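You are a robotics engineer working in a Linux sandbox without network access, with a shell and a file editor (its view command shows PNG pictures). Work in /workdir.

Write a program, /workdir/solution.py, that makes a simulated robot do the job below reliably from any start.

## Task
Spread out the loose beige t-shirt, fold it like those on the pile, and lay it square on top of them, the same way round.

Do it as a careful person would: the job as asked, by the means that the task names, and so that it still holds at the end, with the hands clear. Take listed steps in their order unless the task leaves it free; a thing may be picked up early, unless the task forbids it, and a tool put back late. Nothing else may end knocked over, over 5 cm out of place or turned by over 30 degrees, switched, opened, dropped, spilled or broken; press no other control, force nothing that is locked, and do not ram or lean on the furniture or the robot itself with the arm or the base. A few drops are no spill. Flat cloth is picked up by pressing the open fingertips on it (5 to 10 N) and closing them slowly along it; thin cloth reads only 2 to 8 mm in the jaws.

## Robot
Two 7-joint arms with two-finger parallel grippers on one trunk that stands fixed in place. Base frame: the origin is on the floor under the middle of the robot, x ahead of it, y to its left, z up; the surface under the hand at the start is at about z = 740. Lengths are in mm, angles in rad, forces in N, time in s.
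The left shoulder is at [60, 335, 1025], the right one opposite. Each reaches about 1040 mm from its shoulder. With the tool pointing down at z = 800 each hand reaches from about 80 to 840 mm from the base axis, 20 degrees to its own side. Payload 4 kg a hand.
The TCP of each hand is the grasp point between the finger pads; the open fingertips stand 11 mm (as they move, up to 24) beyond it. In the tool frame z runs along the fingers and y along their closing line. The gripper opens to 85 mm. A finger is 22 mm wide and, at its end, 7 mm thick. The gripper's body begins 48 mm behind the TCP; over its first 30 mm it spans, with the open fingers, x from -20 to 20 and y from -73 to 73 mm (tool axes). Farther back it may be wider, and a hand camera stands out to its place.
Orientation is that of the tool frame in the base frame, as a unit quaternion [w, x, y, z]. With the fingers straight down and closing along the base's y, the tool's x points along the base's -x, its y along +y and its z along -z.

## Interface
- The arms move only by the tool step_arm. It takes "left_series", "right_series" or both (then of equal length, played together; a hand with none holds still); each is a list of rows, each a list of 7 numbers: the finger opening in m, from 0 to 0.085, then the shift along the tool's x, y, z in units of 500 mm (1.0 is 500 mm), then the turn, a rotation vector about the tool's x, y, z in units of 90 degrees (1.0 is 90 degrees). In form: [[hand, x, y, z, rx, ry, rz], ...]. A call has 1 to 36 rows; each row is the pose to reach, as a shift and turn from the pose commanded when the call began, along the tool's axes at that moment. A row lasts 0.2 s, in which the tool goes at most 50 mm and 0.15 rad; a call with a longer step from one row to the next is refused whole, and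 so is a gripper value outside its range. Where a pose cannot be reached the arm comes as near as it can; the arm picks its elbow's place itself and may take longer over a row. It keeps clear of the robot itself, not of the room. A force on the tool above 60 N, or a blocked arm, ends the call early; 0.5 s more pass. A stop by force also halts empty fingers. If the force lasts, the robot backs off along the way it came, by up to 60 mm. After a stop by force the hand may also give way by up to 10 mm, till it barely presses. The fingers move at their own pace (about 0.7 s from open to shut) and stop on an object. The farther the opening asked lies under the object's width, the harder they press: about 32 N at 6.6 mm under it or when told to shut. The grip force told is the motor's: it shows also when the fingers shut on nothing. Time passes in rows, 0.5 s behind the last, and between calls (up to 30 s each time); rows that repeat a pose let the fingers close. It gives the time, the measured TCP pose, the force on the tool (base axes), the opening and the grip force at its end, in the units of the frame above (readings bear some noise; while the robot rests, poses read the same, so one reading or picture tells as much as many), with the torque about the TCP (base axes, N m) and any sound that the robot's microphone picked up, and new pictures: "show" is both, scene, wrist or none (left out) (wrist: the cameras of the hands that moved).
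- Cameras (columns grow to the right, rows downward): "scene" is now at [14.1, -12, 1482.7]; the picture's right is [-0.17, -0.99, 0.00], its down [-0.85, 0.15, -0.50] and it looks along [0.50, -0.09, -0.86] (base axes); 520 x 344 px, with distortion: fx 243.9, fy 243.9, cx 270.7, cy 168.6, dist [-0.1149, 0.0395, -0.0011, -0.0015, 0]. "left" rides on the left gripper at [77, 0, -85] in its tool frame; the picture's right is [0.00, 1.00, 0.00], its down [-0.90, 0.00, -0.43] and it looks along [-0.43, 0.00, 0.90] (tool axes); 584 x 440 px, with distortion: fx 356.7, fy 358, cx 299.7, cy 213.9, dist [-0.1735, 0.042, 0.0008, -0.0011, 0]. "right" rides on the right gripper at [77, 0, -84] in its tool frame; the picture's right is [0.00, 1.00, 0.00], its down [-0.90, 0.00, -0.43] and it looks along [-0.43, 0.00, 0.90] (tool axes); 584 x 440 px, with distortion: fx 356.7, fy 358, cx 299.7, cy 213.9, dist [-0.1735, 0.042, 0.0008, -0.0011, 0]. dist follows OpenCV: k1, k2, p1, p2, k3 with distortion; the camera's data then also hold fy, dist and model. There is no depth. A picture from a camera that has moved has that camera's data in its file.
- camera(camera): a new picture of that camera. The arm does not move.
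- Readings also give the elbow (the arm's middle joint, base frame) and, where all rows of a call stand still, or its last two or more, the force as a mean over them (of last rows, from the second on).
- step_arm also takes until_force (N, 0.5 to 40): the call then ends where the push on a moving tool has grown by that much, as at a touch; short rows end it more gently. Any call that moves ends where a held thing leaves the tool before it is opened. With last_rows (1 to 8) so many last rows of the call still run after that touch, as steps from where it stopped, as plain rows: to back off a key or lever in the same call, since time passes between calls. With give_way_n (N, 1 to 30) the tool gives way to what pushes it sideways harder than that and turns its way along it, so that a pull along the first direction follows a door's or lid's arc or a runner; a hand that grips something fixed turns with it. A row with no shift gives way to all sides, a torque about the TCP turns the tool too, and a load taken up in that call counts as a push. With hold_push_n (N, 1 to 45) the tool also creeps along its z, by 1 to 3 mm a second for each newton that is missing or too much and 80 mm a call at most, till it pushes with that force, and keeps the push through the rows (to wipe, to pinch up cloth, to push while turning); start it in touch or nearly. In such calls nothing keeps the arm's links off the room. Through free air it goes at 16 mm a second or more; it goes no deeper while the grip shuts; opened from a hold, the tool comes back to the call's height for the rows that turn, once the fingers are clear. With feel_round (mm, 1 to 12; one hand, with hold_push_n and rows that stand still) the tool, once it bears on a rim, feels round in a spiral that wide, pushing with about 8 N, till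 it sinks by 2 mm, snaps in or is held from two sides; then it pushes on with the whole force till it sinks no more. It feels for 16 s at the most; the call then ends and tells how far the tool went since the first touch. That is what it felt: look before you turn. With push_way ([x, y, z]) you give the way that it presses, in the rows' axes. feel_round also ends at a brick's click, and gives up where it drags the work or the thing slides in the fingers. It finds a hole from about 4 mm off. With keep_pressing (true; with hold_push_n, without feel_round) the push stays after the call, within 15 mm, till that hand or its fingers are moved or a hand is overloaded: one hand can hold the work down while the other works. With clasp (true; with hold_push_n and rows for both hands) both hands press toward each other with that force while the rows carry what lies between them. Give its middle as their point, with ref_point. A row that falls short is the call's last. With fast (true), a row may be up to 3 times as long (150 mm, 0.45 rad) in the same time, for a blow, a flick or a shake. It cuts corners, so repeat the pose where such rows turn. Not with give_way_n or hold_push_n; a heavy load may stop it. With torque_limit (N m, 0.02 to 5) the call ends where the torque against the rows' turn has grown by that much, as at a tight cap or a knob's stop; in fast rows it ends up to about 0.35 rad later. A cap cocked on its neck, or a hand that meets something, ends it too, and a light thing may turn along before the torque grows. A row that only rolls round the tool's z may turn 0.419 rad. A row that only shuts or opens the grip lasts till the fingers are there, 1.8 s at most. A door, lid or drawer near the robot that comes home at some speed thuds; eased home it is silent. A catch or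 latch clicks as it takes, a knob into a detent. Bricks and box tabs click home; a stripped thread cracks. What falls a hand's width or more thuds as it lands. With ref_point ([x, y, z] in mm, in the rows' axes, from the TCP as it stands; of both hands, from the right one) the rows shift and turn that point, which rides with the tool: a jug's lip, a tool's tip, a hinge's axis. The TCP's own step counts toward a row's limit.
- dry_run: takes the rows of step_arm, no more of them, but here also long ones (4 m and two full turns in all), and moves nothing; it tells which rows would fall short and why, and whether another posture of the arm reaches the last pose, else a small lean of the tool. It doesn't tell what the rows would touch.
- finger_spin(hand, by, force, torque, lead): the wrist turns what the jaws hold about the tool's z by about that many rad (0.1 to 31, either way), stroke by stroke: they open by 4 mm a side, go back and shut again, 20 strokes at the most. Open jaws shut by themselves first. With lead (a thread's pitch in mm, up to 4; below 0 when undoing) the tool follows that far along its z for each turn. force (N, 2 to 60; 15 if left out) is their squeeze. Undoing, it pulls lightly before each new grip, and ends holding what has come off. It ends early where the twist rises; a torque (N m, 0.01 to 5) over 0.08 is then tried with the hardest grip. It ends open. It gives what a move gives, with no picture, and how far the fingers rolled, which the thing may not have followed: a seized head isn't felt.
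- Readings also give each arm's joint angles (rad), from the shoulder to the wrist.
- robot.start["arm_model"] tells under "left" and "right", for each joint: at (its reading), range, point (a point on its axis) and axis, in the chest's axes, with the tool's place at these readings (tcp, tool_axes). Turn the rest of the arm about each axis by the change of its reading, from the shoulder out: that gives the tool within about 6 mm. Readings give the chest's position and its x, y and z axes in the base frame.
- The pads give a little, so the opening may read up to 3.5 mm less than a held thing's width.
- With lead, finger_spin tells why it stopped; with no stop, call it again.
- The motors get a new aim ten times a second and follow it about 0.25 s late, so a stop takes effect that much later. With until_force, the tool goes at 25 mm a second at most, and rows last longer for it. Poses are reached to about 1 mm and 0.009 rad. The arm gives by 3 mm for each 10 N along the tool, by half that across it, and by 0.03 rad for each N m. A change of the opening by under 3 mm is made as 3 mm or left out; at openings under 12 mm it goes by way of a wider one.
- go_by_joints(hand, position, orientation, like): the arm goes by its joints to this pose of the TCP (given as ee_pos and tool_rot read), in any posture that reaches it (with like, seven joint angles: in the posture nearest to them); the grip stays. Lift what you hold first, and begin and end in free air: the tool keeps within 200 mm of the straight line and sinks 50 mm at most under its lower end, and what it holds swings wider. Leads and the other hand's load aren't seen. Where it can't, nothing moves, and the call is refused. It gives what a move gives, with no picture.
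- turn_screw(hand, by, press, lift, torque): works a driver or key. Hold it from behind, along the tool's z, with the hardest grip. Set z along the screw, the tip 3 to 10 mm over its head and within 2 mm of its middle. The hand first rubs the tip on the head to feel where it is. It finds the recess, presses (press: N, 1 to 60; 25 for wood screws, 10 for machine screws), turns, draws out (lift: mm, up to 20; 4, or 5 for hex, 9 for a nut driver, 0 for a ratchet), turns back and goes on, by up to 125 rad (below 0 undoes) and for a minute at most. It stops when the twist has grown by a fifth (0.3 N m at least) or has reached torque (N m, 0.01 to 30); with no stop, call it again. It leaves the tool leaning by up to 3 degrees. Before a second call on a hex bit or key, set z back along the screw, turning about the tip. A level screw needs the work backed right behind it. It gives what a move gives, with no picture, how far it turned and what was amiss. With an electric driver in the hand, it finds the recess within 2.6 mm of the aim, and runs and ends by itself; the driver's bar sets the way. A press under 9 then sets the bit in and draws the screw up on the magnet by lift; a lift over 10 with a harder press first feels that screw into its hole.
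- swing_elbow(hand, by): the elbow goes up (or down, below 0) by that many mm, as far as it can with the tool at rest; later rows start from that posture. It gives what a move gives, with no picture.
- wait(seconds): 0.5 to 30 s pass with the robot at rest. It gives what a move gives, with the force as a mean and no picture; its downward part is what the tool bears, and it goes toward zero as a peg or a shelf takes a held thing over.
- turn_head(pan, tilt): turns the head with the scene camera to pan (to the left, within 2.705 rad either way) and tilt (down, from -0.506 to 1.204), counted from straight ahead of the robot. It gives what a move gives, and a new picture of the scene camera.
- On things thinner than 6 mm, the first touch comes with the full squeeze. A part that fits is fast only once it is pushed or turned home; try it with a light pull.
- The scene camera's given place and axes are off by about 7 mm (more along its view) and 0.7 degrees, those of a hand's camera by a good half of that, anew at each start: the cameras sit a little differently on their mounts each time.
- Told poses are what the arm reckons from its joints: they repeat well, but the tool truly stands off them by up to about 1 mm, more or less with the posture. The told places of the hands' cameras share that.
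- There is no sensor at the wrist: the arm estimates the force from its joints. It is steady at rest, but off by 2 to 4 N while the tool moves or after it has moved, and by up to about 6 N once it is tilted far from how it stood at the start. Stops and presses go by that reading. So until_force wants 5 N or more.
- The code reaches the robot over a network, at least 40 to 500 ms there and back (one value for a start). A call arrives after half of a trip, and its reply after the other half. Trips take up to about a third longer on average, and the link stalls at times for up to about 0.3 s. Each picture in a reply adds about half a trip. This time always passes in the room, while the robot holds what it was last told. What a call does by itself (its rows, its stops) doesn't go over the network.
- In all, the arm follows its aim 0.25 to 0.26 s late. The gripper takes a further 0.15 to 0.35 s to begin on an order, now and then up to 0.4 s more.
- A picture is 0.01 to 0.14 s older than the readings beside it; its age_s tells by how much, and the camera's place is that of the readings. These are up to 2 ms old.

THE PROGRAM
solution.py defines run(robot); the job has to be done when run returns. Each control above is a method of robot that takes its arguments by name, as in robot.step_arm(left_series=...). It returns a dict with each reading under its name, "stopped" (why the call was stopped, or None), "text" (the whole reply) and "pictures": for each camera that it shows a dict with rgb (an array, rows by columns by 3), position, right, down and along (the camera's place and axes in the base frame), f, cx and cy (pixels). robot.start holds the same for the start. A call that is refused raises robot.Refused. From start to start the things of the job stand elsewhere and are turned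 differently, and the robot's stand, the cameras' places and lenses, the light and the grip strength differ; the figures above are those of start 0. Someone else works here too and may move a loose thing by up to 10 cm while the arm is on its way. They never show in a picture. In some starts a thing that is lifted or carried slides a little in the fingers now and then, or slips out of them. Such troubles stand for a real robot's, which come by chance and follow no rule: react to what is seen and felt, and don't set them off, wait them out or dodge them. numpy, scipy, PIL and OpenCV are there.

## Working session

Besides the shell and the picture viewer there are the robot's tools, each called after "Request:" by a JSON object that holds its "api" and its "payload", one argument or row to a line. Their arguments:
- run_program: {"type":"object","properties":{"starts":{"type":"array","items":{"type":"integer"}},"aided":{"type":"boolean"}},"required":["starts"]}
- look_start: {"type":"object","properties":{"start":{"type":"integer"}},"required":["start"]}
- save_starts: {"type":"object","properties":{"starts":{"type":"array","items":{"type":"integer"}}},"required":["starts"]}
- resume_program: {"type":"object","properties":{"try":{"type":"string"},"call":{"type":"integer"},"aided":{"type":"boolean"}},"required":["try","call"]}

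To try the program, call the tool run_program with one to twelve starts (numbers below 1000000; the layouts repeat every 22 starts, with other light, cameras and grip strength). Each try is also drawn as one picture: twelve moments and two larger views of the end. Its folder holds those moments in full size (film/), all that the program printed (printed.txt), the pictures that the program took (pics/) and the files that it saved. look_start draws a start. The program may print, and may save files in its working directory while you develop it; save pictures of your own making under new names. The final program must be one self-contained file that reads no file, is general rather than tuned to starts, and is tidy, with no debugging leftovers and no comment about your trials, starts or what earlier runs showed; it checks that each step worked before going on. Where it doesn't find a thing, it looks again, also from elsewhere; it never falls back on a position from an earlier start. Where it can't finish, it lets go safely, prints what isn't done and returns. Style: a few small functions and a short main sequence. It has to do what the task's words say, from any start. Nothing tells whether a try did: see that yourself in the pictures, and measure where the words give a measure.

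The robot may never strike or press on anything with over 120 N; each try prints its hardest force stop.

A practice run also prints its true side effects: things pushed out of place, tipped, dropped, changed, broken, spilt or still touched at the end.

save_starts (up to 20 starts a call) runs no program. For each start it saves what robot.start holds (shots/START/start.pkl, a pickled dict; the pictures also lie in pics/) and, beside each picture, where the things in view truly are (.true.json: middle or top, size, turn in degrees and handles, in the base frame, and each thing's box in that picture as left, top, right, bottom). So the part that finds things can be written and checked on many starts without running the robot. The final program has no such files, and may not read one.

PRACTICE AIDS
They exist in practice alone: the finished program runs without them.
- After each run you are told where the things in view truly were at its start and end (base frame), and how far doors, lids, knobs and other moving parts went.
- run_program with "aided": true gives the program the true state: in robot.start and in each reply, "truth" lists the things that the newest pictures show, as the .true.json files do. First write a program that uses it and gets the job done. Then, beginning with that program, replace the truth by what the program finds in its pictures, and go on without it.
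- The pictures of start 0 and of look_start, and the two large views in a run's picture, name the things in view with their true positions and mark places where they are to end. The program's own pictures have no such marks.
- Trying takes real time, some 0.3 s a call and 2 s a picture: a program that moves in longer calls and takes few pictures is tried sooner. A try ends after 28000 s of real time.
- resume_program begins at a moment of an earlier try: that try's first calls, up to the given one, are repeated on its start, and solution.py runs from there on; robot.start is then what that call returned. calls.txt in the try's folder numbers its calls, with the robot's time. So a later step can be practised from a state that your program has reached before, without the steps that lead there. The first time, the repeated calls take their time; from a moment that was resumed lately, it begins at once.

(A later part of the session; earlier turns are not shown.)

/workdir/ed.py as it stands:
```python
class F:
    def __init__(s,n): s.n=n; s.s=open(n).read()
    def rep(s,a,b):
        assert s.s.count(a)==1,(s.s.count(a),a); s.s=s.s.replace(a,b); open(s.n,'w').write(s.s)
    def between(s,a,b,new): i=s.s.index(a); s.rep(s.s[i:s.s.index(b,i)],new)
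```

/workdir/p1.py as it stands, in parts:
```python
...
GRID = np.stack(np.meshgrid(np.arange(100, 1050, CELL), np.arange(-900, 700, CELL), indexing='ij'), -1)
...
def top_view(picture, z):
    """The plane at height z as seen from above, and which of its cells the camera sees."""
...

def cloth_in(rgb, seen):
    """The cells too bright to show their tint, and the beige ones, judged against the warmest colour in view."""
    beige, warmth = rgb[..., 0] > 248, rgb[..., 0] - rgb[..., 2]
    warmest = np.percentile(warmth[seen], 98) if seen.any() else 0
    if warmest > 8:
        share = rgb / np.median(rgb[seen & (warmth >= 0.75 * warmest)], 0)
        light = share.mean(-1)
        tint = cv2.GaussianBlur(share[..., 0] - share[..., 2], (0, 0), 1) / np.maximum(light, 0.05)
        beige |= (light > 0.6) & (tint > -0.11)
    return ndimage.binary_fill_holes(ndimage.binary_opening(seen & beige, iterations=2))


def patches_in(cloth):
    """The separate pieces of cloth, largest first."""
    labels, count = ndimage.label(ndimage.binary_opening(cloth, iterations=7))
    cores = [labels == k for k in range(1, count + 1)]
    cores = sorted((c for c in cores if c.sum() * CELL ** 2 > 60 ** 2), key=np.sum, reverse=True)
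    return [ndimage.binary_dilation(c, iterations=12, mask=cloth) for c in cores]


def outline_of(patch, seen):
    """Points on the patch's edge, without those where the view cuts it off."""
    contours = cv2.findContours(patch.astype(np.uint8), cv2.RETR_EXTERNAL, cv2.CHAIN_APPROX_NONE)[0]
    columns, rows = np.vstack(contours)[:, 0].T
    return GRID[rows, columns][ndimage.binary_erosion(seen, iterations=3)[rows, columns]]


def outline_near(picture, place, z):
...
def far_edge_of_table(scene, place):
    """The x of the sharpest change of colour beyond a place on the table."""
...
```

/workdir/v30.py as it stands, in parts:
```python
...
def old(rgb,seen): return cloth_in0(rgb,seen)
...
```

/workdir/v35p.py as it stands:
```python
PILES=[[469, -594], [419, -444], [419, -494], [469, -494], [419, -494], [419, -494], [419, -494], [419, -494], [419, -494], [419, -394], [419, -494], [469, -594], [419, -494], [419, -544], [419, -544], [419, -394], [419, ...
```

```bash
cd /workdir && python - <<'E'
from ed import F
g=F('p1.py')
g.between("def cloth_in(","def patches_in(",'''def cloth_in(rgb, seen):
    """The beige cells, judged against the warmest colour in view, and those too bright to show their tint."""
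    if not seen.any():
        return seen
    warmth = rgb[..., 0] - rgb[..., 2]
    share = rgb / np.median(rgb[seen & (warmth > np.percentile(warmth[seen], 98) - 8)], 0).clip(1)
    light = share.mean(-1)
    tint = cv2.GaussianBlur(share[..., 0] - share[..., 2], (0, 0), 1) / np.maximum(light, 0.05)
    beige = (light > 0.6) & (tint > -0.11) | (rgb[..., 0] > 248)
    return ndimage.binary_fill_holes(ndimage.binary_opening(seen & beige, iterations=2))


''')
E
cat > v38.py <<'E'
# stress test: the same pictures brighter, darker, bluer, redder
import pickle,glob,sys,numpy as np,importlib,warnings
warnings.simplefilter('ignore')
from multiprocessing import Pool
from scipy.spatial import cKDTree
import p1_046 as old
new=importlib.import_module(sys.argv[1])
from v35p import PILES
V={'same':(None,0),'dark':(115,0),'b245':(245,0),'b270':(270,0),'b300':(300,0),'blue':(150,6),'blue240':(240,8),'red':(180,75)}
def prep(p,c): return dict(p,camera=c,**{k:np.array(p[k],float) for k in('position',)+old.AXES})
def one(r):
    L=pickle.load(open(r+'/log.pkl','rb')); k=int(r.split('start')[-1]); pile=np.array(PILES[k%22],float); out=[]
    for l in L:
        tag=l['tag']
        if tag.startswith(('lay_on_pile.carry','end')) or 'approach' in tag: continue
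        for c,p in l['pictures'].items():
            p=prep(p,c); rgb,seen=old.top_view(p,746); P=old.patches_in(old.cloth_in(rgb,seen))
            if not P: continue
            m=np.median(rgb[P[0]],0); place=old.GRID[P[0]].mean(0)
            if 'from_above' in tag: place=p['position'][:2]-[0,0]; place[0]-=0
            if m[0]>245: continue
            try: o=old.outline_near(p,place,746)
            except old.Trouble: continue
            for n,(b,w) in V.items():
                g=np.ones(3)
                if b: g=g*b/m[1]; d=(w-(m[0]-m[2])*g[1])/2 if w else 0; g=g+[d/m[0],0,-d/m[2]]
                q=dict(p,rgb=np.clip(p['rgb']*g,0,255).astype('u1'))
                try:
                    if c=='scene':
                        a,s=new.top_view(q,746); Q=new.patches_in(new.cloth_in(a,s)); u=new.outline_of(Q[0],s)
                        if len(P)>1 and tag.startswith('survey') and np.linalg.norm(old.GRID[Q[1]].mean(0)-pile)>40: u=u+500
                        if tag.startswith('survey') and abs(new.far_edge_of_table(q,place)-old.far_edge_of_table(p,place))>6: u=u+1000
                    else: u=new.outline_near(q,place,746)
                    e=max(np.percentile(cKDTree(o).query(u)[0],95),np.percentile(cKDTree(u).query(o)[0],95))
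                except Exception as x: e=9999
                out.append((c,n,e,k,tag,l['n']))
    return out
if __name__=='__main__':
    R=sum(Pool(2).map(one,sorted(glob.glob(sys.argv[2]))),[])
    for c in('scene','left','right'):
        for n in V:
            S=[x for x in R if x[0]==c and x[1]==n]; e=np.array([x[2] for x in S])
            print(c,n,len(S),'median %.1f'%np.median(e),'>8:',(e>8).sum(),[(x[3],x[4][:18],x[5],round(x[2])) for x in sorted(S,key=lambda x:-x[2])[:3] if x[2]>8])
E
time python v38.py p1 'runs/046_start2[12][4-9]'
```

```text
scene same 67 median 0.0 >8: 0 []
scene dark 67 median 0.0 >8: 0 []
scene b245 67 median 2.0 >8: 0 []
scene b270 67 median 4.5 >8: 21 [(216, 'flat', 57, 11), (216, 'hem up', 36, 10), (216, 'heaped', 26, 10)]
scene b300 67 median 6.3 >8: 15 [(214, 'folded', 109, 362), (216, 'flat', 57, 14), (219, 'folded', 109, 12)]
scene blue 67 median 0.0 >8: 0 []
scene blue240 67 median 0.0 >8: 0 []
scene red 67 median 2.0 >8: 0 []
left same 28 median 0.0 >8: 0 []
left dark 28 median 0.0 >8: 0 []
left b245 28 median 2.0 >8: 2 [(215, 'turn_down_hem.free', 44, 49), (215, 'survey', 4, 12)]
left b270 28 median 2.8 >8: 4 [(229, 'turn_down_hem.free', 44, 75), (215, 'turn_down_hem.free', 44, 73), (217, 'survey', 4, 14)]
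left b300 28 median 2.0 >8: 4 [(229, 'turn_down_hem.free', 44, 175), (215, 'turn_down_hem.free', 44, 73), (217, 'survey', 4, 14)]
left blue 28 median 0.0 >8: 0 []
left blue240 28 median 0.0 >8: 1 [(215, 'turn_down_hem.free', 44, 8)]
left red 28 median 0.0 >8: 0 []
right same 49 median 0.0 >8: 0 []
right dark 49 median 0.0 >8: 0 []
right b245 49 median 2.0 >8: 0 []
right b270 49 median 2.8 >8: 0 []
right b300 49 median 2.8 >8: 0 []
right blue 49 median 0.0 >8: 0 []
right blue240 49 median 0.0 >8: 0 []
right red 49 median 2.0 >8: 0 []
real	0m51.384s
user	1m32.525s
sys	0m2.472s
```

```bash
cd /workdir && wc -l p1.py p2.py dbg.py && cat p1.py
```

```text
  275 p1.py
  498 p2.py
   46 dbg.py
  819 total
"""Spread out the loose t-shirt, fold it like those on the pile and lay it on top of them.

Lengths are in mm and angles in degrees. A shirt's own frame has its origin at the back of the
neck, x toward the collar and y to the left.
"""
from contextlib import suppress

import cv2
import numpy as np
from scipy import ndimage
from scipy.optimize import least_squares
from scipy.spatial import cKDTree
from scipy.spatial.transform import Rotation

TABLE = 740.0
CLOTH = TABLE + 6                 # height of the outline of a shirt that lies on the table
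HANDS = ('left', 'right')
SIDE = {'left': 1, 'right': -1}
AXES = ('right', 'down', 'along')

CELL = 2.0                        # pictures are redrawn from above on this grid
GRID = np.stack(np.meshgrid(np.arange(100, 1050, CELL), np.arange(-900, 700, CELL), indexing='ij'), -1)

PEAK, HEM, HALF_WIDTH = 21, -675, 245
HALF = [(0, 0), (2, 45), (PEAK, 76), (3, 96), (-6, 143), (-32, 205), (-147, 362), (-272, 278),
        (-250, 240), (HEM, HALF_WIDTH)]
PATTERN = np.array(HALF + [(x, -y) for x, y in HALF[:0:-1]], float)

# A crease is (heading of its normal, distance from the neck). What lies beyond a stray crease is
# turned over on top; what lies beyond any other is out of sight.
STRAY = {'hem': (194, 335), 'sleeve': (-70, 172)}
LEFT, RIGHT, WHOLE, HALVED = {'left': (90, 135)}, {'right': (-90, 135)}, {'end': (180, 640)}, {'end': (180, 345)}
SHAPES = {
    'heaped': STRAY,
    'hem up': {'hem': STRAY['hem']},
    'sleeve in': {'sleeve': STRAY['sleeve'], **WHOLE},
    'flat': WHOLE,
    'left folded': {**LEFT, **WHOLE},
    'right folded': {**RIGHT, **WHOLE},
    'strip': {**LEFT, **RIGHT, **WHOLE},
    'folded': {**LEFT, **RIGHT, **HALVED},
}


class Trouble(Exception):
    """A step did not go as planned."""


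def heading(angle):
    return np.array([np.cos(np.radians(angle)), np.sin(np.radians(angle))])


def turn(angle):
    return np.array([heading(angle), heading(angle + 90)]).T


# ---------------------------------------------------------------- pictures

def remounted(picture, error):
    """The picture with its camera shifted and turned, in its own axes, by a mounting error."""
    axes = np.array([picture[k] for k in AXES]).T
    turned = axes @ Rotation.from_rotvec(error[3:]).as_matrix()
    return dict(picture, position=picture['position'] + axes @ error[:3], **dict(zip(AXES, turned.T)))


def rays_to(picture, points, z):
    points = np.concatenate([points, np.full(points.shape[:-1] + (1,), z)], -1)
    return (points - picture['position']) @ np.array([picture[k] for k in AXES]).T


def where_rays_land(picture, rays, z):
    rays, eye = rays @ np.array([picture[k] for k in AXES]), picture['position']
    return (eye + rays * (z - eye[2]) / rays[:, 2:])[:, :2]


def top_view(picture, z):
    """The plane at height z as seen from above, and which of its cells the camera sees."""
    rays = rays_to(picture, GRID, z)
    x, y = (np.clip(rays[..., i] / np.maximum(rays[..., 2], 1), -2, 2) for i in (0, 1))
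    k1, k2, p1, p2, k3 = picture['dist']
    r2 = x * x + y * y
    bend = 1 + r2 * (k1 + r2 * (k2 + r2 * k3))
    u = picture['cx'] + picture['f'] * (x * bend + 2 * p1 * x * y + p2 * (r2 + 2 * x * x))
    v = picture['cy'] + picture['fy'] * (y * bend + 2 * p2 * x * y + p1 * (r2 + 2 * y * y))
    rows, columns = picture['rgb'].shape[:2]
    seen = (r2 < 3) & (u > 2) & (u < columns - 3) & (v > 2) & (v < rows - 3)
    if picture['camera'] in HANDS:
        seen &= y < np.clip(np.abs(x) - 0.08, 0.08, 0.3)          # the shut fingers hide the rest
    u, v = (np.where(seen, w, -9).astype(np.float32) for w in (u, v))
    rgb = cv2.GaussianBlur(picture['rgb'].astype(np.float32), (0, 0), 0.6)
    return cv2.remap(rgb, u, v, cv2.INTER_LINEAR), seen


def cloth_in(rgb, seen):
    """The beige cells, judged against the warmest colour in view, and those too bright to show their tint."""
    if not seen.any():
        return seen
    warmth = rgb[..., 0] - rgb[..., 2]
    share = rgb / np.median(rgb[seen & (warmth > np.percentile(warmth[seen], 98) - 8)], 0).clip(1)
    light = share.mean(-1)
    tint = cv2.GaussianBlur(share[..., 0] - share[..., 2], (0, 0), 1) / np.maximum(light, 0.05)
    beige = (light > 0.6) & (tint > -0.11) | (rgb[..., 0] > 248)
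    return ndimage.binary_fill_holes(ndimage.binary_opening(seen & beige, iterations=2))


def patches_in(cloth):
    """The separate pieces of cloth, largest first."""
    labels, count = ndimage.label(ndimage.binary_opening(cloth, iterations=7))
    cores = [labels == k for k in range(1, count + 1)]
    cores = sorted((c for c in cores if c.sum() * CELL ** 2 > 60 ** 2), key=np.sum, reverse=True)
    return [ndimage.binary_dilation(c, iterations=12, mask=cloth) for c in cores]


def outline_of(patch, seen):
    """Points on the patch's edge, without those where the view cuts it off."""
    contours = cv2.findContours(patch.astype(np.uint8), cv2.RETR_EXTERNAL, cv2.CHAIN_APPROX_NONE)[0]
    columns, rows = np.vstack(contours)[:, 0].T
    return GRID[rows, columns][ndimage.binary_erosion(seen, iterations=3)[rows, columns]]


def outline_near(picture, place, z):
    rgb, seen = top_view(picture, z)
    close = np.linalg.norm(GRID - place, axis=-1) < 200
    patch = max(patches_in(cloth_in(rgb, seen)), key=lambda p: (p & close).sum(), default=None)
    if patch is None or not (patch & close).any():
        raise Trouble(f"the {picture['camera']} camera shows no cloth where it should")
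    return outline_of(patch, seen)


def mounting_errors(scene, hand_pictures, place):
    """The errors of the three cameras that make all their views of one outline agree."""
    names = ('scene',) + HANDS
    spread = np.outer([1, 0.55, 0.55], [3.5, 3.5, 5, 0.007, 0.007, 0.007])
    line = outline_near(scene, place, CLOTH)
    stretches = [line[i] for i in cKDTree(line).query_ball_point(line, 8) if len(i) > 3]
    normals = np.array([np.linalg.eigh(np.cov(s.T))[1][:, 0] for s in stretches])
    views = [(scene, rays_to(scene, np.array([s.mean(0) for s in stretches]), CLOTH))]
    views += [(p, rays_to(p, outline_near(p, place, CLOTH)[::5], CLOTH)) for p in hand_pictures]

    def landed(x):
        errors = dict(zip(names, x.reshape(3, 6) * spread))
        points = [where_rays_land(remounted(p, errors[p['camera']]), rays, CLOTH) for p, rays in views]
        return points[0], np.vstack(points[1:])

    def disagreement(x, match, weight):
        theirs, ours = landed(x)
        return np.r_[((ours - theirs[match]) * normals[match]).sum(1) * weight, x]

    x = np.zeros(18)
    for slack in (40, 20, 10, 6, 4, 4):
        theirs, ours = landed(x)
        apart, match = cKDTree(theirs).query(ours)
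        x = least_squares(disagreement, x, args=(match, 0.25 / np.hypot(1, (apart / slack) ** 2))).x
    return dict(zip(names, x.reshape(3, 6) * spread))


def far_edge_of_table(scene, place):
    """The x of the sharpest change of colour beyond a place on the table."""
    rgb, seen = top_view(scene, TABLE)
    bare = seen & ~ndimage.binary_dilation(cloth_in(rgb, seen), iterations=5)
    bare &= np.abs(GRID[..., 1] - place[1]) < 250
    change = np.linalg.norm(ndimage.gaussian_filter1d(rgb, 2, axis=0, order=1), axis=-1)
    rows = [i for i in range(len(GRID)) if GRID[i, 0, 0] > place[0] and bare[i].sum() > 60]
    return GRID[max(rows, key=lambda i: np.median(change[i, bare[i]])), 0, 0]


def height_of_top(first, second, place):
    """The height at which two views of the cloth around a place show the same markings."""
    around = (np.abs(GRID - place) < [130, 90]).all(-1)

    def likeness(z):
        (a, seen_a), (b, seen_b) = top_view(first, z), top_view(second, z)
        return np.corrcoef(*(v.mean(-1)[around & seen_a & seen_b] for v in (a, b)))[0, 1]

    rough = max(np.arange(TABLE + 8, TABLE + 130, 12), key=likeness)
    return max(rough + np.arange(-8, 9, 4), key=likeness)


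# ---------------------------------------------------------------- the shirt's shape

def mirror(points, crease):
    normal = heading(crease[0])
    return points - 2 * np.multiply.outer(np.dot(points, normal) - crease[1], normal)


def cut(polygon, normal, distance):
    """The part of a polygon that lies short of a line."""
    beyond, kept = polygon @ normal - distance, []
    for i, point in enumerate(polygon):
        if (beyond[i - 1] < 0) != (beyond[i] < 0):
            kept.append(point + (polygon[i - 1] - point) * beyond[i] / (beyond[i] - beyond[i - 1]))
        if beyond[i] < 0:
            kept.append(point)
    return np.array(kept).reshape(-1, 2)


def beyond_polygon(points, polygon):
    """Distance from the polygon's edge, below zero inside it."""
    edges = np.roll(polygon, -1, 0) - polygon
    offsets = points[:, None] - polygon
    along = np.clip((offsets * edges).sum(-1) / ((edges ** 2).sum(-1) + 1e-9), 0, 1)
    distance = np.linalg.norm(offsets - along[..., None] * edges, axis=-1).min(1)
    straddles = (offsets[..., 1] < 0) != (offsets[..., 1] < edges[:, 1])
    leftward = (edges[:, 0] * offsets[..., 1] - edges[:, 1] * offsets[..., 0]) * edges[:, 1] > 0
    return np.where((straddles & leftward).sum(1) % 2, -distance, distance)


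class Shirt:
    """The sewing pattern, creased into one of the shapes and fitted to an outline."""

    def __init__(self, outline, shape):
        self.outline, self.shape = outline, shape
        self.slack = np.array([(4 if name in STRAY else 0.1, 15) for name in SHAPES[shape]])
        guesses = [self.guess(angle) for angle in range(-45, 46, 9)]
        best = min(guesses, key=lambda x: np.abs(self.gaps(x)).mean())
        limit = np.r_[[np.inf] * 3, [3] * self.slack.size]
        best = least_squares(self.cost, best, bounds=(-limit, limit), loss='soft_l1', x_scale='jac', max_nfev=30).x
        self.misfit = np.sqrt(np.mean(self.gaps(best) ** 2))

    def guess(self, angle):
        """Parameters that put the pattern, at this heading, within the outline's bounds."""
        x = np.r_[0, 0, angle, np.zeros(self.slack.size)]
        self.gaps(x)
        seen, model = self.outline @ turn(angle), np.vstack(self.pieces)
        x[:2] = turn(angle) @ (seen.min(0) + seen.max(0) - model.min(0) - model.max(0)) / 2
        return x

    def gaps(self, x):
        """Take on these parameters; tell how far the outline lies outside the model."""
        self.neck, self.angle = x[:2], x[2]
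        changes = x[3:].reshape(-1, 2) * self.slack
        self.creases = {name: crease + change for (name, crease), change in zip(SHAPES[self.shape].items(), changes)}
        self.pieces = [PATTERN]
        for name, (angle, distance) in self.creases.items():
            flaps = [cut(p, -heading(angle), -distance) for p in self.pieces if name in STRAY]
            kept = [cut(p, heading(angle), distance) for p in self.pieces]
            self.pieces = [p for p in kept + [mirror(p, (angle, distance)) for p in flaps] if len(p) > 2]
        points = self.own(self.outline[::4])
        return np.min([np.full(len(points), 999)] + [beyond_polygon(points, p) for p in self.pieces], 0)

    def cost(self, x):
        return np.r_[self.gaps(x) / 5, x[3:]]

    def at(self, x, y):
        return self.neck + turn(self.angle) @ [x, y]

    def own(self, points):
        return (points - self.neck) @ turn(self.angle)

    def turned_over(self, name, x, y):
        """Where a point of the pattern beyond the named crease has come to lie."""
        return self.at(*mirror(np.array([x, y], float), self.creases[name]))

    def edge(self, point, outward):
        """How far out from a point the outline really runs; zero where none runs near it."""
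        out, aside = ((self.outline - point) @ turn(outward)).T
        close = (np.abs(aside) < 15) & (np.abs(out) < 35)
        return np.percentile(out[close], 70) if close.sum() > 4 else 0.0

    def side(self, hand, x):
        """How far from the middle line a folded side really lies, at that distance along the shirt."""
        crease = self.creases[hand][1]
        return crease + self.edge(self.at(x, SIDE[hand] * crease), self.angle + 90 * SIDE[hand])

    def bounds(self):
        """The near, far, right and left end of a shirt with both sides folded, in its own frame."""
        return -self.creases['end'][1], PEAK, -self.creases['right'][1], self.creases['left'][1]

    def size(self):
        near, far, right, left = self.bounds()
        return np.array([far - near, left - right])

    def middle(self):
        near, far, right, left = self.bounds()
        return self.at((near + far) / 2, (right + left) / 2)
```

```bash
cd /workdir && cat p2.py
```

```text
# ---------------------------------------------------------------- the arms

UP = np.array([0, 0, 1.0])
HAND_LENGTH, WRIST_NEAREST, WRIST_FARTHEST = 310, 265, 708
ELBOW_UP = [0, 0.6, 0, 1.4, 0, 1.1, 0]


def swing(lean, toward):
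    """The turn that swings hanging fingertips toward a heading."""
    return Rotation.from_rotvec(np.radians(lean) * np.r_[heading(toward - 90), 0])


def tool(yaw=180, lean=0, toward=0):
    """Fingers down with the camera facing yaw - 180, their tips then swung toward a heading."""
    return swing(lean, toward) * Rotation.from_euler('z', yaw, degrees=True) * Rotation.from_quat([0, 1, 0, 0])


def shoulder(hand):
    return np.array([60, 335 * SIDE[hand], 1025.0])


def within_reach(hand, place, attitude):
    """The attitude, tilted as little as is needed to bring the wrist within the arm's reach."""
    way, fingers = place - shoulder(hand), attitude.apply(UP)
    length = np.linalg.norm(way)
    angle = np.arccos(np.clip(fingers @ way / length, -1, 1))
    cosines = (length ** 2 + HAND_LENGTH ** 2 - np.square([WRIST_NEAREST, WRIST_FARTHEST])) / (2 * HAND_LENGTH * length)
    axis = np.cross(fingers, way)
    excess = angle - np.clip(angle, *np.arccos(np.clip(cosines, -1, 1)))
    return Rotation.from_rotvec(excess * axis / np.linalg.norm(axis)) * attitude


def level(hand, spot, yaw, lean=0):
    """An attitude that reaches the spot with both fingertips equally low, leaning about as asked."""
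    for angle in sorted(range(-60, 61, 2), key=lambda a: abs(a - lean)):
        attitude = tool(yaw, angle, yaw - 180)
        wrists = np.array([[*spot, TABLE + 30], [*spot, TABLE + 70]]) - HAND_LENGTH * attitude.apply(UP)
        reach = np.linalg.norm(wrists - shoulder(hand), axis=1)
        if WRIST_NEAREST + 5 < reach.min() and reach.max() < WRIST_FARTHEST - 8:
            return attitude
    return tool(yaw, lean, yaw - 180)


def rows_between(start, goal, step):
    """Poses for the hands, one row apart, along straight lines."""
    def apart(a, b):
        return max(max(np.linalg.norm(a[h][0] - b[h][0]) / step, (a[h][1].inv() * b[h][1]).magnitude() / 0.135)
                   for h in a)

    def pose(hand, share):
        (p0, q0), (p1, q1) = start[hand], goal[hand]
        place = p0 + share * (p1 - p0)
        return place, within_reach(hand, place, q0 * Rotation.from_rotvec(share * (q0.inv() * q1).as_rotvec()))

    rows, share, stride = [{h: pose(h, 0) for h in start}], 0, 1 / np.ceil(max(1, apart(start, goal)))
    while share < 1 - 1e-9:
        for more in min(stride, 1 - share) * 0.7 ** np.arange(20):
            row = {h: pose(h, share + more) for h in start}
            if apart(rows[-1], row) <= 1.03:
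                break
        rows.append(row)
        share += more
    return rows[1:]


class Arms:
    """Moves of one or both hands; a pose is (place of the TCP, attitude)."""

    def __init__(self, robot):
        self.robot, self.state = robot, robot.start
        self.gap = {h: float(np.clip(robot.start[h + '_finger_gap'], 0, 85)) for h in HANDS}

    def pose(self, hand):
        return np.array(self.state[hand + '_ee_pos'], float), Rotation.from_quat(np.roll(self.state[hand + '_tool_rot'], -1))

    def held(self):
        return np.array([self.state[h + '_finger_gap'] for h in HANDS])

    def call(self, series, **options):
        self.state = self.robot.step_arm(**{h + '_series': rows for h, rows in series.items()}, **options)
        if self.state['stopped']:
            raise Trouble(self.state['stopped'])

    def row(self, hand, place, attitude):
        p0, q0 = self.pose(hand)
        shift, spin = q0.inv().apply(place - p0) / 500, (q0.inv() * attitude).as_rotvec() / (np.pi / 2)
        return [self.gap[hand] / 1000, *shift.tolist(), *spin.tolist()]

    def follow(self, paths, step=45, gap=None, rest=0, show='none', **options):
        """Lead the hands together through their lists of poses."""
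        if gap is not None:
            self.gap.update(dict.fromkeys(paths, gap))
        stations = [{h: self.pose(h) for h in paths}]
        stations += [{h: (np.array(p, float), q) for h, (p, q) in zip(paths, poses)} for poses in zip(*paths.values())]
        rows = [row for a, b in zip(stations, stations[1:]) for row in rows_between(a, b, step)]
        rows += rows[-1:] * rest
        while rows:
            turned = [max((self.pose(h)[1].inv() * row[h][1]).magnitude() for h in paths) for row in rows[:36]]
            count = next((i for i, angle in enumerate(turned) if i and angle > 2.8), len(turned))
            now, rows = rows[:count], rows[count:]
            self.call({h: [self.row(h, *row[h]) for row in now] for h in paths}, show='none' if rows else show, **options)
            if any(np.linalg.norm((self.pose(h)[0] - now[-1][h][0])[:2]) > 25 for h in paths):
                raise Trouble('a hand fell short of its goal')

    def go(self, poses, **options):
        self.follow({h: [pose] for h, pose in poses.items()}, **options)

    def shift(self, shifts, **options):
        """Lead the hands through lists of shifts from where they are."""
        self.follow({h: [(self.pose(h)[0] + s, self.pose(h)[1]) for s in path] for h, path in shifts.items()}, **options)

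    def grip(self, hands, gap, rows=1, **options):
        self.gap.update(dict.fromkeys(hands, gap))
        self.call({h: [[gap / 1000, 0, 0, 0, 0, 0, 0]] * rows for h in hands}, show='none', **options)

    def hover(self, spots, gap, height=TABLE + 75, **options):
        """Bring the fingertips over spots, each given as (x and y, attitude)."""
        self.go({h: ([*(p - q.apply(8 * UP)[:2]), height], q) for h, (p, q) in spots.items()}, gap=gap, **options)

    def press(self, spots, gap, force, surface=TABLE):
        """Set the open fingertips on the cloth; returns the options that keep up the push."""
        dip = max(abs(q.apply([0, 0.4 * gap, 0])[2]) for _, q in spots.values())
        self.hover(spots, gap, surface + 31 + dip + 3 * (force < 5), step=15, rest=2)
        way = np.sum([self.pose(h)[1].inv().apply(-UP) for h in spots], 0)
        offset = np.mean([self.state[h + '_force'][2] for h in spots])
        push = {'hold_push_n': float(np.clip(force + offset, 1, 14)), 'push_way': (way / np.linalg.norm(way)).tolist()}
        self.grip(spots, gap, rows=7 if force >= 5 else 3, **push)
        return push

    def pinch(self, spots, gap, inward, force=7, enough=3, sweep=0, aside=0):
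        """Pinch up the cloth; a hand that gets too little of it tries again, farther inward and aside.

        With a sweep, the open fingers first slide that far inward, to scoop up an edge.
        """
        ways = {h: (inward - p) / np.linalg.norm(inward - p) for h, (p, _) in spots.items()}
        for least in (enough, 0.9 * enough, 1.5):
            push = self.press(spots, gap, force)
            if sweep:
                self.shift({h: [[*(sweep * ways[h]), 0]] for h in spots}, step=8, **push)
            if sweep or gap > 55:
                self.grip(spots, 28, rows=4, **push)
            try:
                self.grip(spots, 0, **push)
            except Trouble:                   # a fold that slips through the closing fingers ends the call
                self.grip(spots, 0, **push)
            missed = [h for h in spots if self.state[h + '_finger_gap'] < least]
            if not missed:
                return
            self.release(missed, gap, 45)
            spots = {h: (p + (10 + sweep / 4) * ways[h] + aside, q) for h, (p, q) in spots.items() if h in missed}
            force = min(force + 2, 10)
            self.hover(spots, gap)
        raise Trouble('the fingers got no cloth')

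    def release(self, hands, gap, rise=90):
        self.grip(hands, gap)
        self.shift({h: [rise * UP] for h in hands})

    def parked(self, hand):
        return np.array([560, 480 * SIDE[hand], 1120.0]), tool()

    def unfurl(self, hands):
        """Bring the arms, from whatever posture, out of the head's view with their elbows up."""
        for hand in sorted(hands, key=lambda h: -SIDE[h] * self.pose(h)[0][1]):
            place, attitude = self.parked(hand)
            self.state = self.robot.go_by_joints(hand=hand, position=place.tolist(), like=ELBOW_UP,
                                                 orientation=np.roll(attitude.as_quat(), 1).tolist())

    def park(self):
        """Take the hands up and out of the head's view, the nearer one first."""
        for hand in sorted(HANDS, key=lambda h: self.pose(h)[0][0]):
            place, attitude = self.pose(hand)
            if np.linalg.norm(place - self.parked(hand)[0]) > 20:
                above = np.r_[place[:2], max(place[2], TABLE + 180)]
                for rising in (attitude, tool()):
                    with suppress(Trouble):
                        self.follow({hand: [(above, rising), self.parked(hand)]})
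                        break
                self.unfurl([hand])

    def let_go(self):
        """Set down whatever cloth is held and take the hands away."""
        shut = [h for h in HANDS if self.gap[h] == 0]
        holding = [h for h in shut if self.state[h + '_finger_gap'] > 1]
        if holding:
            self.shift({h: [min(0, TABLE + 85 - self.pose(h)[0][2]) * UP] for h in holding})
        if shut:
            self.release(shut, 40, 60)
        self.park()


# ---------------------------------------------------------------- the workplace

class Bench:
    """What the cameras tell about the table, the pile and the loose shirt."""

    HEAD_POSES = ((0, 1.0), (-0.3, 1.0), (0.3, 1.0), (0, 0.8))

    def __init__(self, robot, arms):
        self.robot, self.arms = robot, arms
        self.errors = {name: np.zeros(6) for name in ('scene',) + HANDS}
        self.free = np.ones(GRID.shape[:2], bool)
        self.shapes = list(SHAPES)

    def picture(self, camera):
        """The camera's picture in the latest reply."""
        picture = self.arms.state['pictures'][camera]
        placed = {k: np.array(picture[k], float) for k in ('position',) + AXES}
        return remounted(dict(picture, camera=camera, **placed), self.errors[camera])

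    def looks(self, least):
        """Look with the head from one angle after another; yields the pieces of cloth where so many show."""
        self.arms.park()
        for pan, tilt in self.HEAD_POSES:
            self.arms.state = self.robot.turn_head(pan=pan, tilt=tilt)
            self.scene = self.picture('scene')
            rgb, self.seen = top_view(self.scene, CLOTH)
            patches = patches_in(cloth_in(rgb, self.seen) & self.free)
            if len(patches) >= least:
                self.patch = patches[0]
                yield patches
        raise Trouble('the shirt is not to be seen in a shape that I can work from')

    def disturbed(self):
        """Whether the shirt's edges, where the arms leave them in view, have shifted since the last full look."""
        now, before = (np.dstack(np.gradient(ndimage.gaussian_filter(c.astype(np.float32), 2)))
                       for c in (cloth_in(*top_view(self.picture('scene'), CLOTH)), self.patch))
        match = cv2.matchTemplate(np.pad(now, ((60, 60), (60, 60), (0, 0))), before, cv2.TM_CCORR)
        return match[60, 60] < 0.8 * match.max()

    def survey(self):
        """True up the cameras on the loose shirt, then find the table's far edge and the pile."""
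        for _ in range(3):
            place = GRID[next(self.looks(2))[0]].mean(0)
            pictures = []
            for ahead, twist in ((130, 0), (0, 90), (-40, 0)):
                self.arms.go({h: ([*(place + [ahead, 40 + 190 * SIDE[h]]), TABLE + 340], tool(180 + twist * SIDE[h]))
                              for h in HANDS}, gap=0, show='wrist')
                pictures += [self.picture(h) for h in HANDS]
            self.arms.park()
            self.arms.state['pictures'] = self.robot.camera(camera='scene')['pictures']
            if not self.disturbed():
                break
        else:
            raise Trouble('the shirt does not lie still')
        self.errors = mounting_errors(self.scene, pictures, place)
        loose, pile = (GRID[p].mean(0) for p in next(self.looks(2))[:2])
        self.far_edge = far_edge_of_table(self.scene, loose)
        picture = self.from_above(pile, TABLE + 30)
        self.top = height_of_top(self.scene, picture, pile)
        self.measure_pile(picture, pile)

    def from_above(self, place, z):
        self.arms.go({'right': ([*(place - [62, 0]), z + 500], tool(180, 15))}, gap=0, show='wrist')
        return self.picture('right')

    def measure_pile(self, picture, place):
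        self.pile = Shirt(outline_near(picture, place, self.top - 6), 'folded')
        if self.pile.misfit > 12:
            raise Trouble('the pile is not to be made out')
        self.free = (np.abs((GRID - self.pile.middle()) @ turn(self.pile.angle) - [15, -25]) > self.pile.size() / 2 + 40).any(-1)

    def shirt(self):
        """The loose shirt, in the shape that fits its outline best of those it may have by now."""
        for patches in self.looks(1):
            outline = outline_of(patches[0], self.seen & self.free)
            shirt = min((Shirt(outline, shape) for shape in self.shapes), key=lambda s: s.misfit + 3 * len(s.creases))
            if shirt.misfit < 25:
                self.shapes = self.shapes[max(0, self.shapes.index(shirt.shape) - 2):]
                return shirt

    def approach(self, spots, gap):
        """Hover over the spots, and make sure that nothing has been moved meanwhile."""
        self.arms.hover(spots, gap, show='scene')
        if self.disturbed():
            raise Trouble('the cloth has been moved')


# ---------------------------------------------------------------- the steps

def working_place(bench, shirt):
    """Where the neck should lie for the shirt to be spread out between the pile and the table's edges."""
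    return np.array([bench.far_edge - (87 if 'hem' in shirt.creases else 45), bench.pile.middle()[1] + 495])


def slide(arms, bench, shirt):
    """Draw the shirt by its shoulders to the working place, square to the table."""
    own = {'left': (-55, 185), 'right': (-50, -150)}
    spots = {h: (shirt.at(*own[h]), tool(180, 35)) for h in HANDS}
    goal = working_place(bench, shirt)
    goal[0] += np.clip(goal[0] - shirt.neck[0], 0, 8 if 'hem' in shirt.creases else 16)
    bench.approach(spots, 40)
    push = arms.press(spots, 40, 6)
    arms.shift({h: [[*(goal + own[h] - spots[h][0]), 0]] for h in HANDS}, step=20, **push)
    arms.shift({h: [70 * UP] for h in HANDS})


def turn_out_sleeve(arms, bench, shirt):
    """Take the sleeve that lies on the shirt by its cuff and lay it out to the side."""
    angle, cuff = shirt.angle, shirt.turned_over('sleeve', -162, -333)
    spots = {'right': (cuff, tool(angle + 166))}
    bench.approach(spots, 40)
    arms.pinch(spots, 40, shirt.turned_over('sleeve', -130, -230), force=4)
    end = np.r_[shirt.at(-141, -368), TABLE + 32]
    crest = (arms.pose('right')[0] + end) / 2 + 105 * UP
    arms.follow({'right': [(crest, tool(angle + 198, 15, 30)), (end, tool(angle + 231, 30, 30))]}, step=30)
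    arms.grip(['right'], 40)
    arms.shift({'right': [[31, -25, 0], [31, -25, 70]]}, step=15)


def free_left_corner(arms, bench, shirt, yaw):
    """Draw the turned-up hem back till its left corner is off the sleeve, and take that corner."""
    way = turn(yaw) @ [-125, 65]
    arms.shift({'left': [[*(0.15 * way), 20], [*way, 20]], 'right': [[*(0.15 * way), 40], [*way, 90]]}, step=20)
    arms.release(['left'], 40, 70)
    expected = shirt.turned_over('hem', HEM, HALF_WIDTH) + way + turn(yaw) @ [-20, -30]
    arms.hover({'left': (expected, tool(270 + yaw))}, 0, TABLE + 200, show='wrist')
    outline = outline_near(bench.picture('left'), expected, CLOTH)
    outline = outline[np.linalg.norm(outline - expected, axis=1) < 70]
    if not len(outline):
        raise Trouble('the corner of the hem is not to be seen')
    corner = outline[np.argmax(outline @ heading(yaw + 68))] + turn(yaw) @ [-14, -13]
    spots = {'left': (corner, level('left', corner, 270 + yaw))}
    arms.hover(spots, 50)
    arms.pinch(spots, 50, corner + turn(yaw) @ [-100, -100])


def turn_down_hem(arms, bench, shirt):
    """Take both corners of the hem that lies up over the chest and lay it down toward the robot."""
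    angle = shirt.angle
    yaw = angle + 2 * (shirt.creases['hem'][0] - 180)
    left, right = shirt.at(-328, 268), shirt.turned_over('hem', HEM + 22, -220)
    left += (shirt.edge(left, yaw + 90) - 10) * heading(yaw + 90)
    right += turn(yaw) @ [shirt.edge(right, yaw) - 18, 28 - shirt.edge(right - 10 * heading(yaw), yaw - 90)]
    right[0] = min(right[0], bench.far_edge - 40)                  # keep the hand off the wall
    spots = {'left': (left, tool(270 + yaw)), 'right': (right, level('right', right, 180 + yaw, 40))}
    bench.approach(spots, 40)
    arms.pinch(spots, 40, shirt.at(-250, 50), enough=2.2)
    free_left_corner(arms, bench, shirt, yaw)
    paths = {}
    for hand, crest, height, yaws in (('left', (-410, 245), 235, (270 + yaw, 270 + angle)),
                                      ('right', (-305, -204), 345, (180 + yaw, 90 + angle))):
        start, attitude = arms.pose(hand)
        crest = np.r_[shirt.at(*crest), TABLE + height]
        end = np.r_[np.maximum(shirt.at(HEM + 15, 226 * SIDE[hand]), [172, -np.inf]), TABLE + 62]
        paths[hand] = [(start + 0.3 * (crest - start), attitude), (crest, tool(np.mean(yaws))), (end, tool(yaws[1]))]
    arms.follow(paths, step=38)
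    arms.release(HANDS, 50, 130)
    arms.go({h: ([450, 400 * SIDE[h], 1050], tool(180 + 30 * SIDE[h])) for h in HANDS})


def fold_side(arms, bench, shirt):
    """Lift a side by its fold line till it hangs free, and lay it back under the body."""
    width = bench.pile.size()[1]
    if shirt.shape == 'flat':
        far = 'left' if shirt.neck[1] < 0 else 'right'
        line, taper, beyond = width / 2 - 25, 4, max(25, abs(shirt.neck[1]))
    else:
        far, done = ('right', 'left') if 'left' in shirt.creases else ('left', 'right')
        line, taper, beyond = np.clip(width - 33 - shirt.creases[done][1], width / 2 - 32, width / 2 + 8), 8, 25
    side, near = SIDE[far], HANDS[far == 'left']
    ends = {far: (-45, line), near: (max(HEM + 60, 45 - shirt.creases['end'][1]), line - taper)}
    spots = {h: (shirt.at(x, side * y), 180 + shirt.angle, 35 * (h == far)) for h, (x, y) in ends.items()}
    spots = {h: (p, level(h, p, yaw, lean)) for h, (p, yaw, lean) in spots.items()}
    arms.hover({near: spots[near]}, 66, TABLE + 160)
    bench.approach(spots, 66)
    arms.pinch(spots, 66, shirt.at(-330, side * line))
    paths = {}
    for hand, lift, taut in ((far, 230, 9), (near, 135, -12)):
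        stations = ((0, -0.15 * lift, 0.25 * lift), (0, -lift, lift), (0, -lift, 0.85 * lift),
                    (taut, 0, 10), (taut, beyond, 6))
        paths[hand] = [[*(turn(shirt.angle) @ [x, side * y]), z] for x, y, z in stations]
    arms.shift(paths, step=32)
    arms.release(HANDS, 25)


def scooping(hand, angle):
    """The attitude in which a hand's outer finger gets under a side edge."""
    return tool(180 + angle, 25, angle - 90 * SIDE[hand])


def scoop(arms, bench, shirt, x, **options):
    """Take the shirt by both side edges, with all its layers, at that distance along it."""
    spots = {h: (shirt.at(x, SIDE[h] * (shirt.side(h, x) - 10)), scooping(h, shirt.angle)) for h in HANDS}
    bench.approach(spots, 50)
    arms.pinch(spots, 50, (spots['left'][0] + spots['right'][0]) / 2, force=6, **options)


def comb_out(arms, angle):
    """Let go of the side edges, and stroke them flat on the way out."""
    arms.grip(HANDS, 30)
    arms.shift({h: [[*(out * heading(angle + 90 * SIDE[h])), up] for out, up in ((35, 5), (60, 60))] for h in HANDS}, step=15)


def fold_in_half(arms, bench, shirt):
    """Lift the strip across its middle, in line with its ends, and draw it back over its lower half."""
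    scoop(arms, bench, shirt, PEAK - bench.pile.size()[0] + 9, sweep=5, enough=1.8)
    held = np.array([SIDE[h] * shirt.own(arms.pose(h)[0][:2])[1] for h in HANDS])
    straight = np.array([(shirt.side(h, -60) + shirt.side(h, HEM + 75)) / 2 - 18 for h in HANDS])
    taut = straight - held + max(0, 13 - np.sum(straight - held)) / 2
    stations = ((30, 55), (240, 185), (230, 170), (20, 140), (-150, 100), (-235, 26), (-260, 18))
    arms.shift({h: [[*(turn(shirt.angle) @ [x, SIDE[h] * y]), z] for x, z in stations] for h, y in zip(HANDS, taut)}, step=35)
    comb_out(arms, shirt.angle)


def lay_on_pile(arms, bench, shirt):
    """Scoop the folded shirt up below its shoulders, hem included, and lay it on the pile from its near edge on."""
    bench.measure_pile(bench.from_above(bench.pile.middle(), bench.top), bench.pile.middle())
    place, pile, top = shirt.middle(), bench.pile, bench.top
    shirt = Shirt(outline_near(bench.from_above(place, TABLE + 20), place, TABLE + 12), 'folded')
    length = shirt.creases['end'][1]
    x = np.clip(-HEM - 2 * length - 76, -108, -70)
    scoop(arms, bench, shirt, x, sweep=22, enough=6.8, aside=-16 * heading(shirt.angle))
    own = {h: (arms.pose(h)[0][:2] - shirt.middle()) @ turn(shirt.angle) + [0, 8 * SIDE[h]] for h in HANDS}

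    def carry(over, stations):
        """A station is: how far short of its place over that shirt a hand is, how high, and how far it tips the collar up."""
        arms.follow({h: [([*(over.middle() + turn(over.angle) @ (own[h] - [back, 0])), z],
                          swing(tip, over.angle) * scooping(h, over.angle))
                         for back, z, tip in stations(own[h][0] + shirt.size()[0] / 2)] for h in HANDS}, step=28)

    def lifting(hang):
        return [(15, TABLE + 70, 10), (0.6 * hang, TABLE + 20 + 0.85 * hang, 30), (0.7 * hang, top + 100 + hang, 38)]

    def laying(hang, z=top):
        return [(hang - 4, z + 100 + hang, 38), (hang - 4, z + 17 + hang, 38),
                (0.5 * hang + 14, z + 20 + 0.7 * hang, 38), (27, z + 97, 38), (11, z + 47, 23)]

    taken = arms.held()
    carry(shirt, lifting)
    if (arms.held() < 0.62 * taken).any():
        carry(shirt, lambda hang: laying(hang, TABLE)[2:])
        raise Trouble('a hand has lost some of the layers')
    carry(pile, laying)
    comb_out(arms, pile.angle)


def smooth_out(arms, bench):
    """Tug each corner of the shirt toward its end of the pile, to take out the slack that carrying it has left."""
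    arms.park()
    pile = bench.pile
    for end, side in ((-1, 1), (-1, -1), (1, -1), (1, 1)):
        spot = pile.middle() + turn(pile.angle) @ [end * (pile.size()[0] / 2 - 56), side * 85]
        spots = {'right': (spot, level('right', spot, 180 + pile.angle))}
        arms.hover(spots, 44, bench.top + 110)
        push = arms.press(spots, 44, 6, bench.top + 18)
        arms.shift({'right': [[*(turn(pile.angle) @ [24 * end, -3 * end * side]), 0]]}, step=6, **push)
        arms.release(['right'], 49, 70)


def check_pile(arms, bench):
    """Look from above whether the shirt lies within the edges of the pile."""
    pile = bench.pile
    outline = outline_near(bench.from_above(pile.middle(), bench.top + 20), pile.middle(), bench.top + 20)
    overhang = (np.abs((outline - pile.middle()) @ turn(pile.angle)) - pile.size() / 2).max()
    if overhang > 28:
        raise Trouble(f'the shirt is on the pile, but stands out by {overhang:.0f} mm')


def next_step(bench, shirt):
    if shirt.shape in ('heaped', 'hem up', 'sleeve in', 'flat'):
        off = np.r_[shirt.neck - working_place(bench, shirt), shirt.angle]
        if (np.abs(off) > np.array([22, 35, 5]) * (2 if shirt.shape == 'hem up' else 1)).any():
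            return slide
    return {'heaped': turn_out_sleeve, 'sleeve in': turn_out_sleeve, 'hem up': turn_down_hem, 'flat': fold_side,
            'left folded': fold_side, 'right folded': fold_side, 'strip': fold_in_half, 'folded': lay_on_pile}[shirt.shape]


def fold_and_pile(arms, bench):
    """Look at the shirt and do what its shape calls for, till it is on the pile."""
    for _ in range(16):
        shirt = bench.shirt()
        step = next_step(bench, shirt)
        try:
            step(arms, bench, shirt)
            if step is lay_on_pile:
                return
        except Trouble as trouble:
            print(f'{step.__name__}: {trouble}; looking again')
            arms.let_go()
    raise Trouble(f'the shirt is still on the table ({shirt.shape})')


def run(robot):
    arms = Arms(robot)
    bench = Bench(robot, arms)
    try:
        arms.unfurl(HANDS)
        bench.survey()
        fold_and_pile(arms, bench)
        smooth_out(arms, bench)
        check_pile(arms, bench)
    except (Trouble, robot.Refused) as trouble:
        print(f'Not done: {trouble}')
    with suppress(Trouble, robot.Refused):
        arms.let_go()
```

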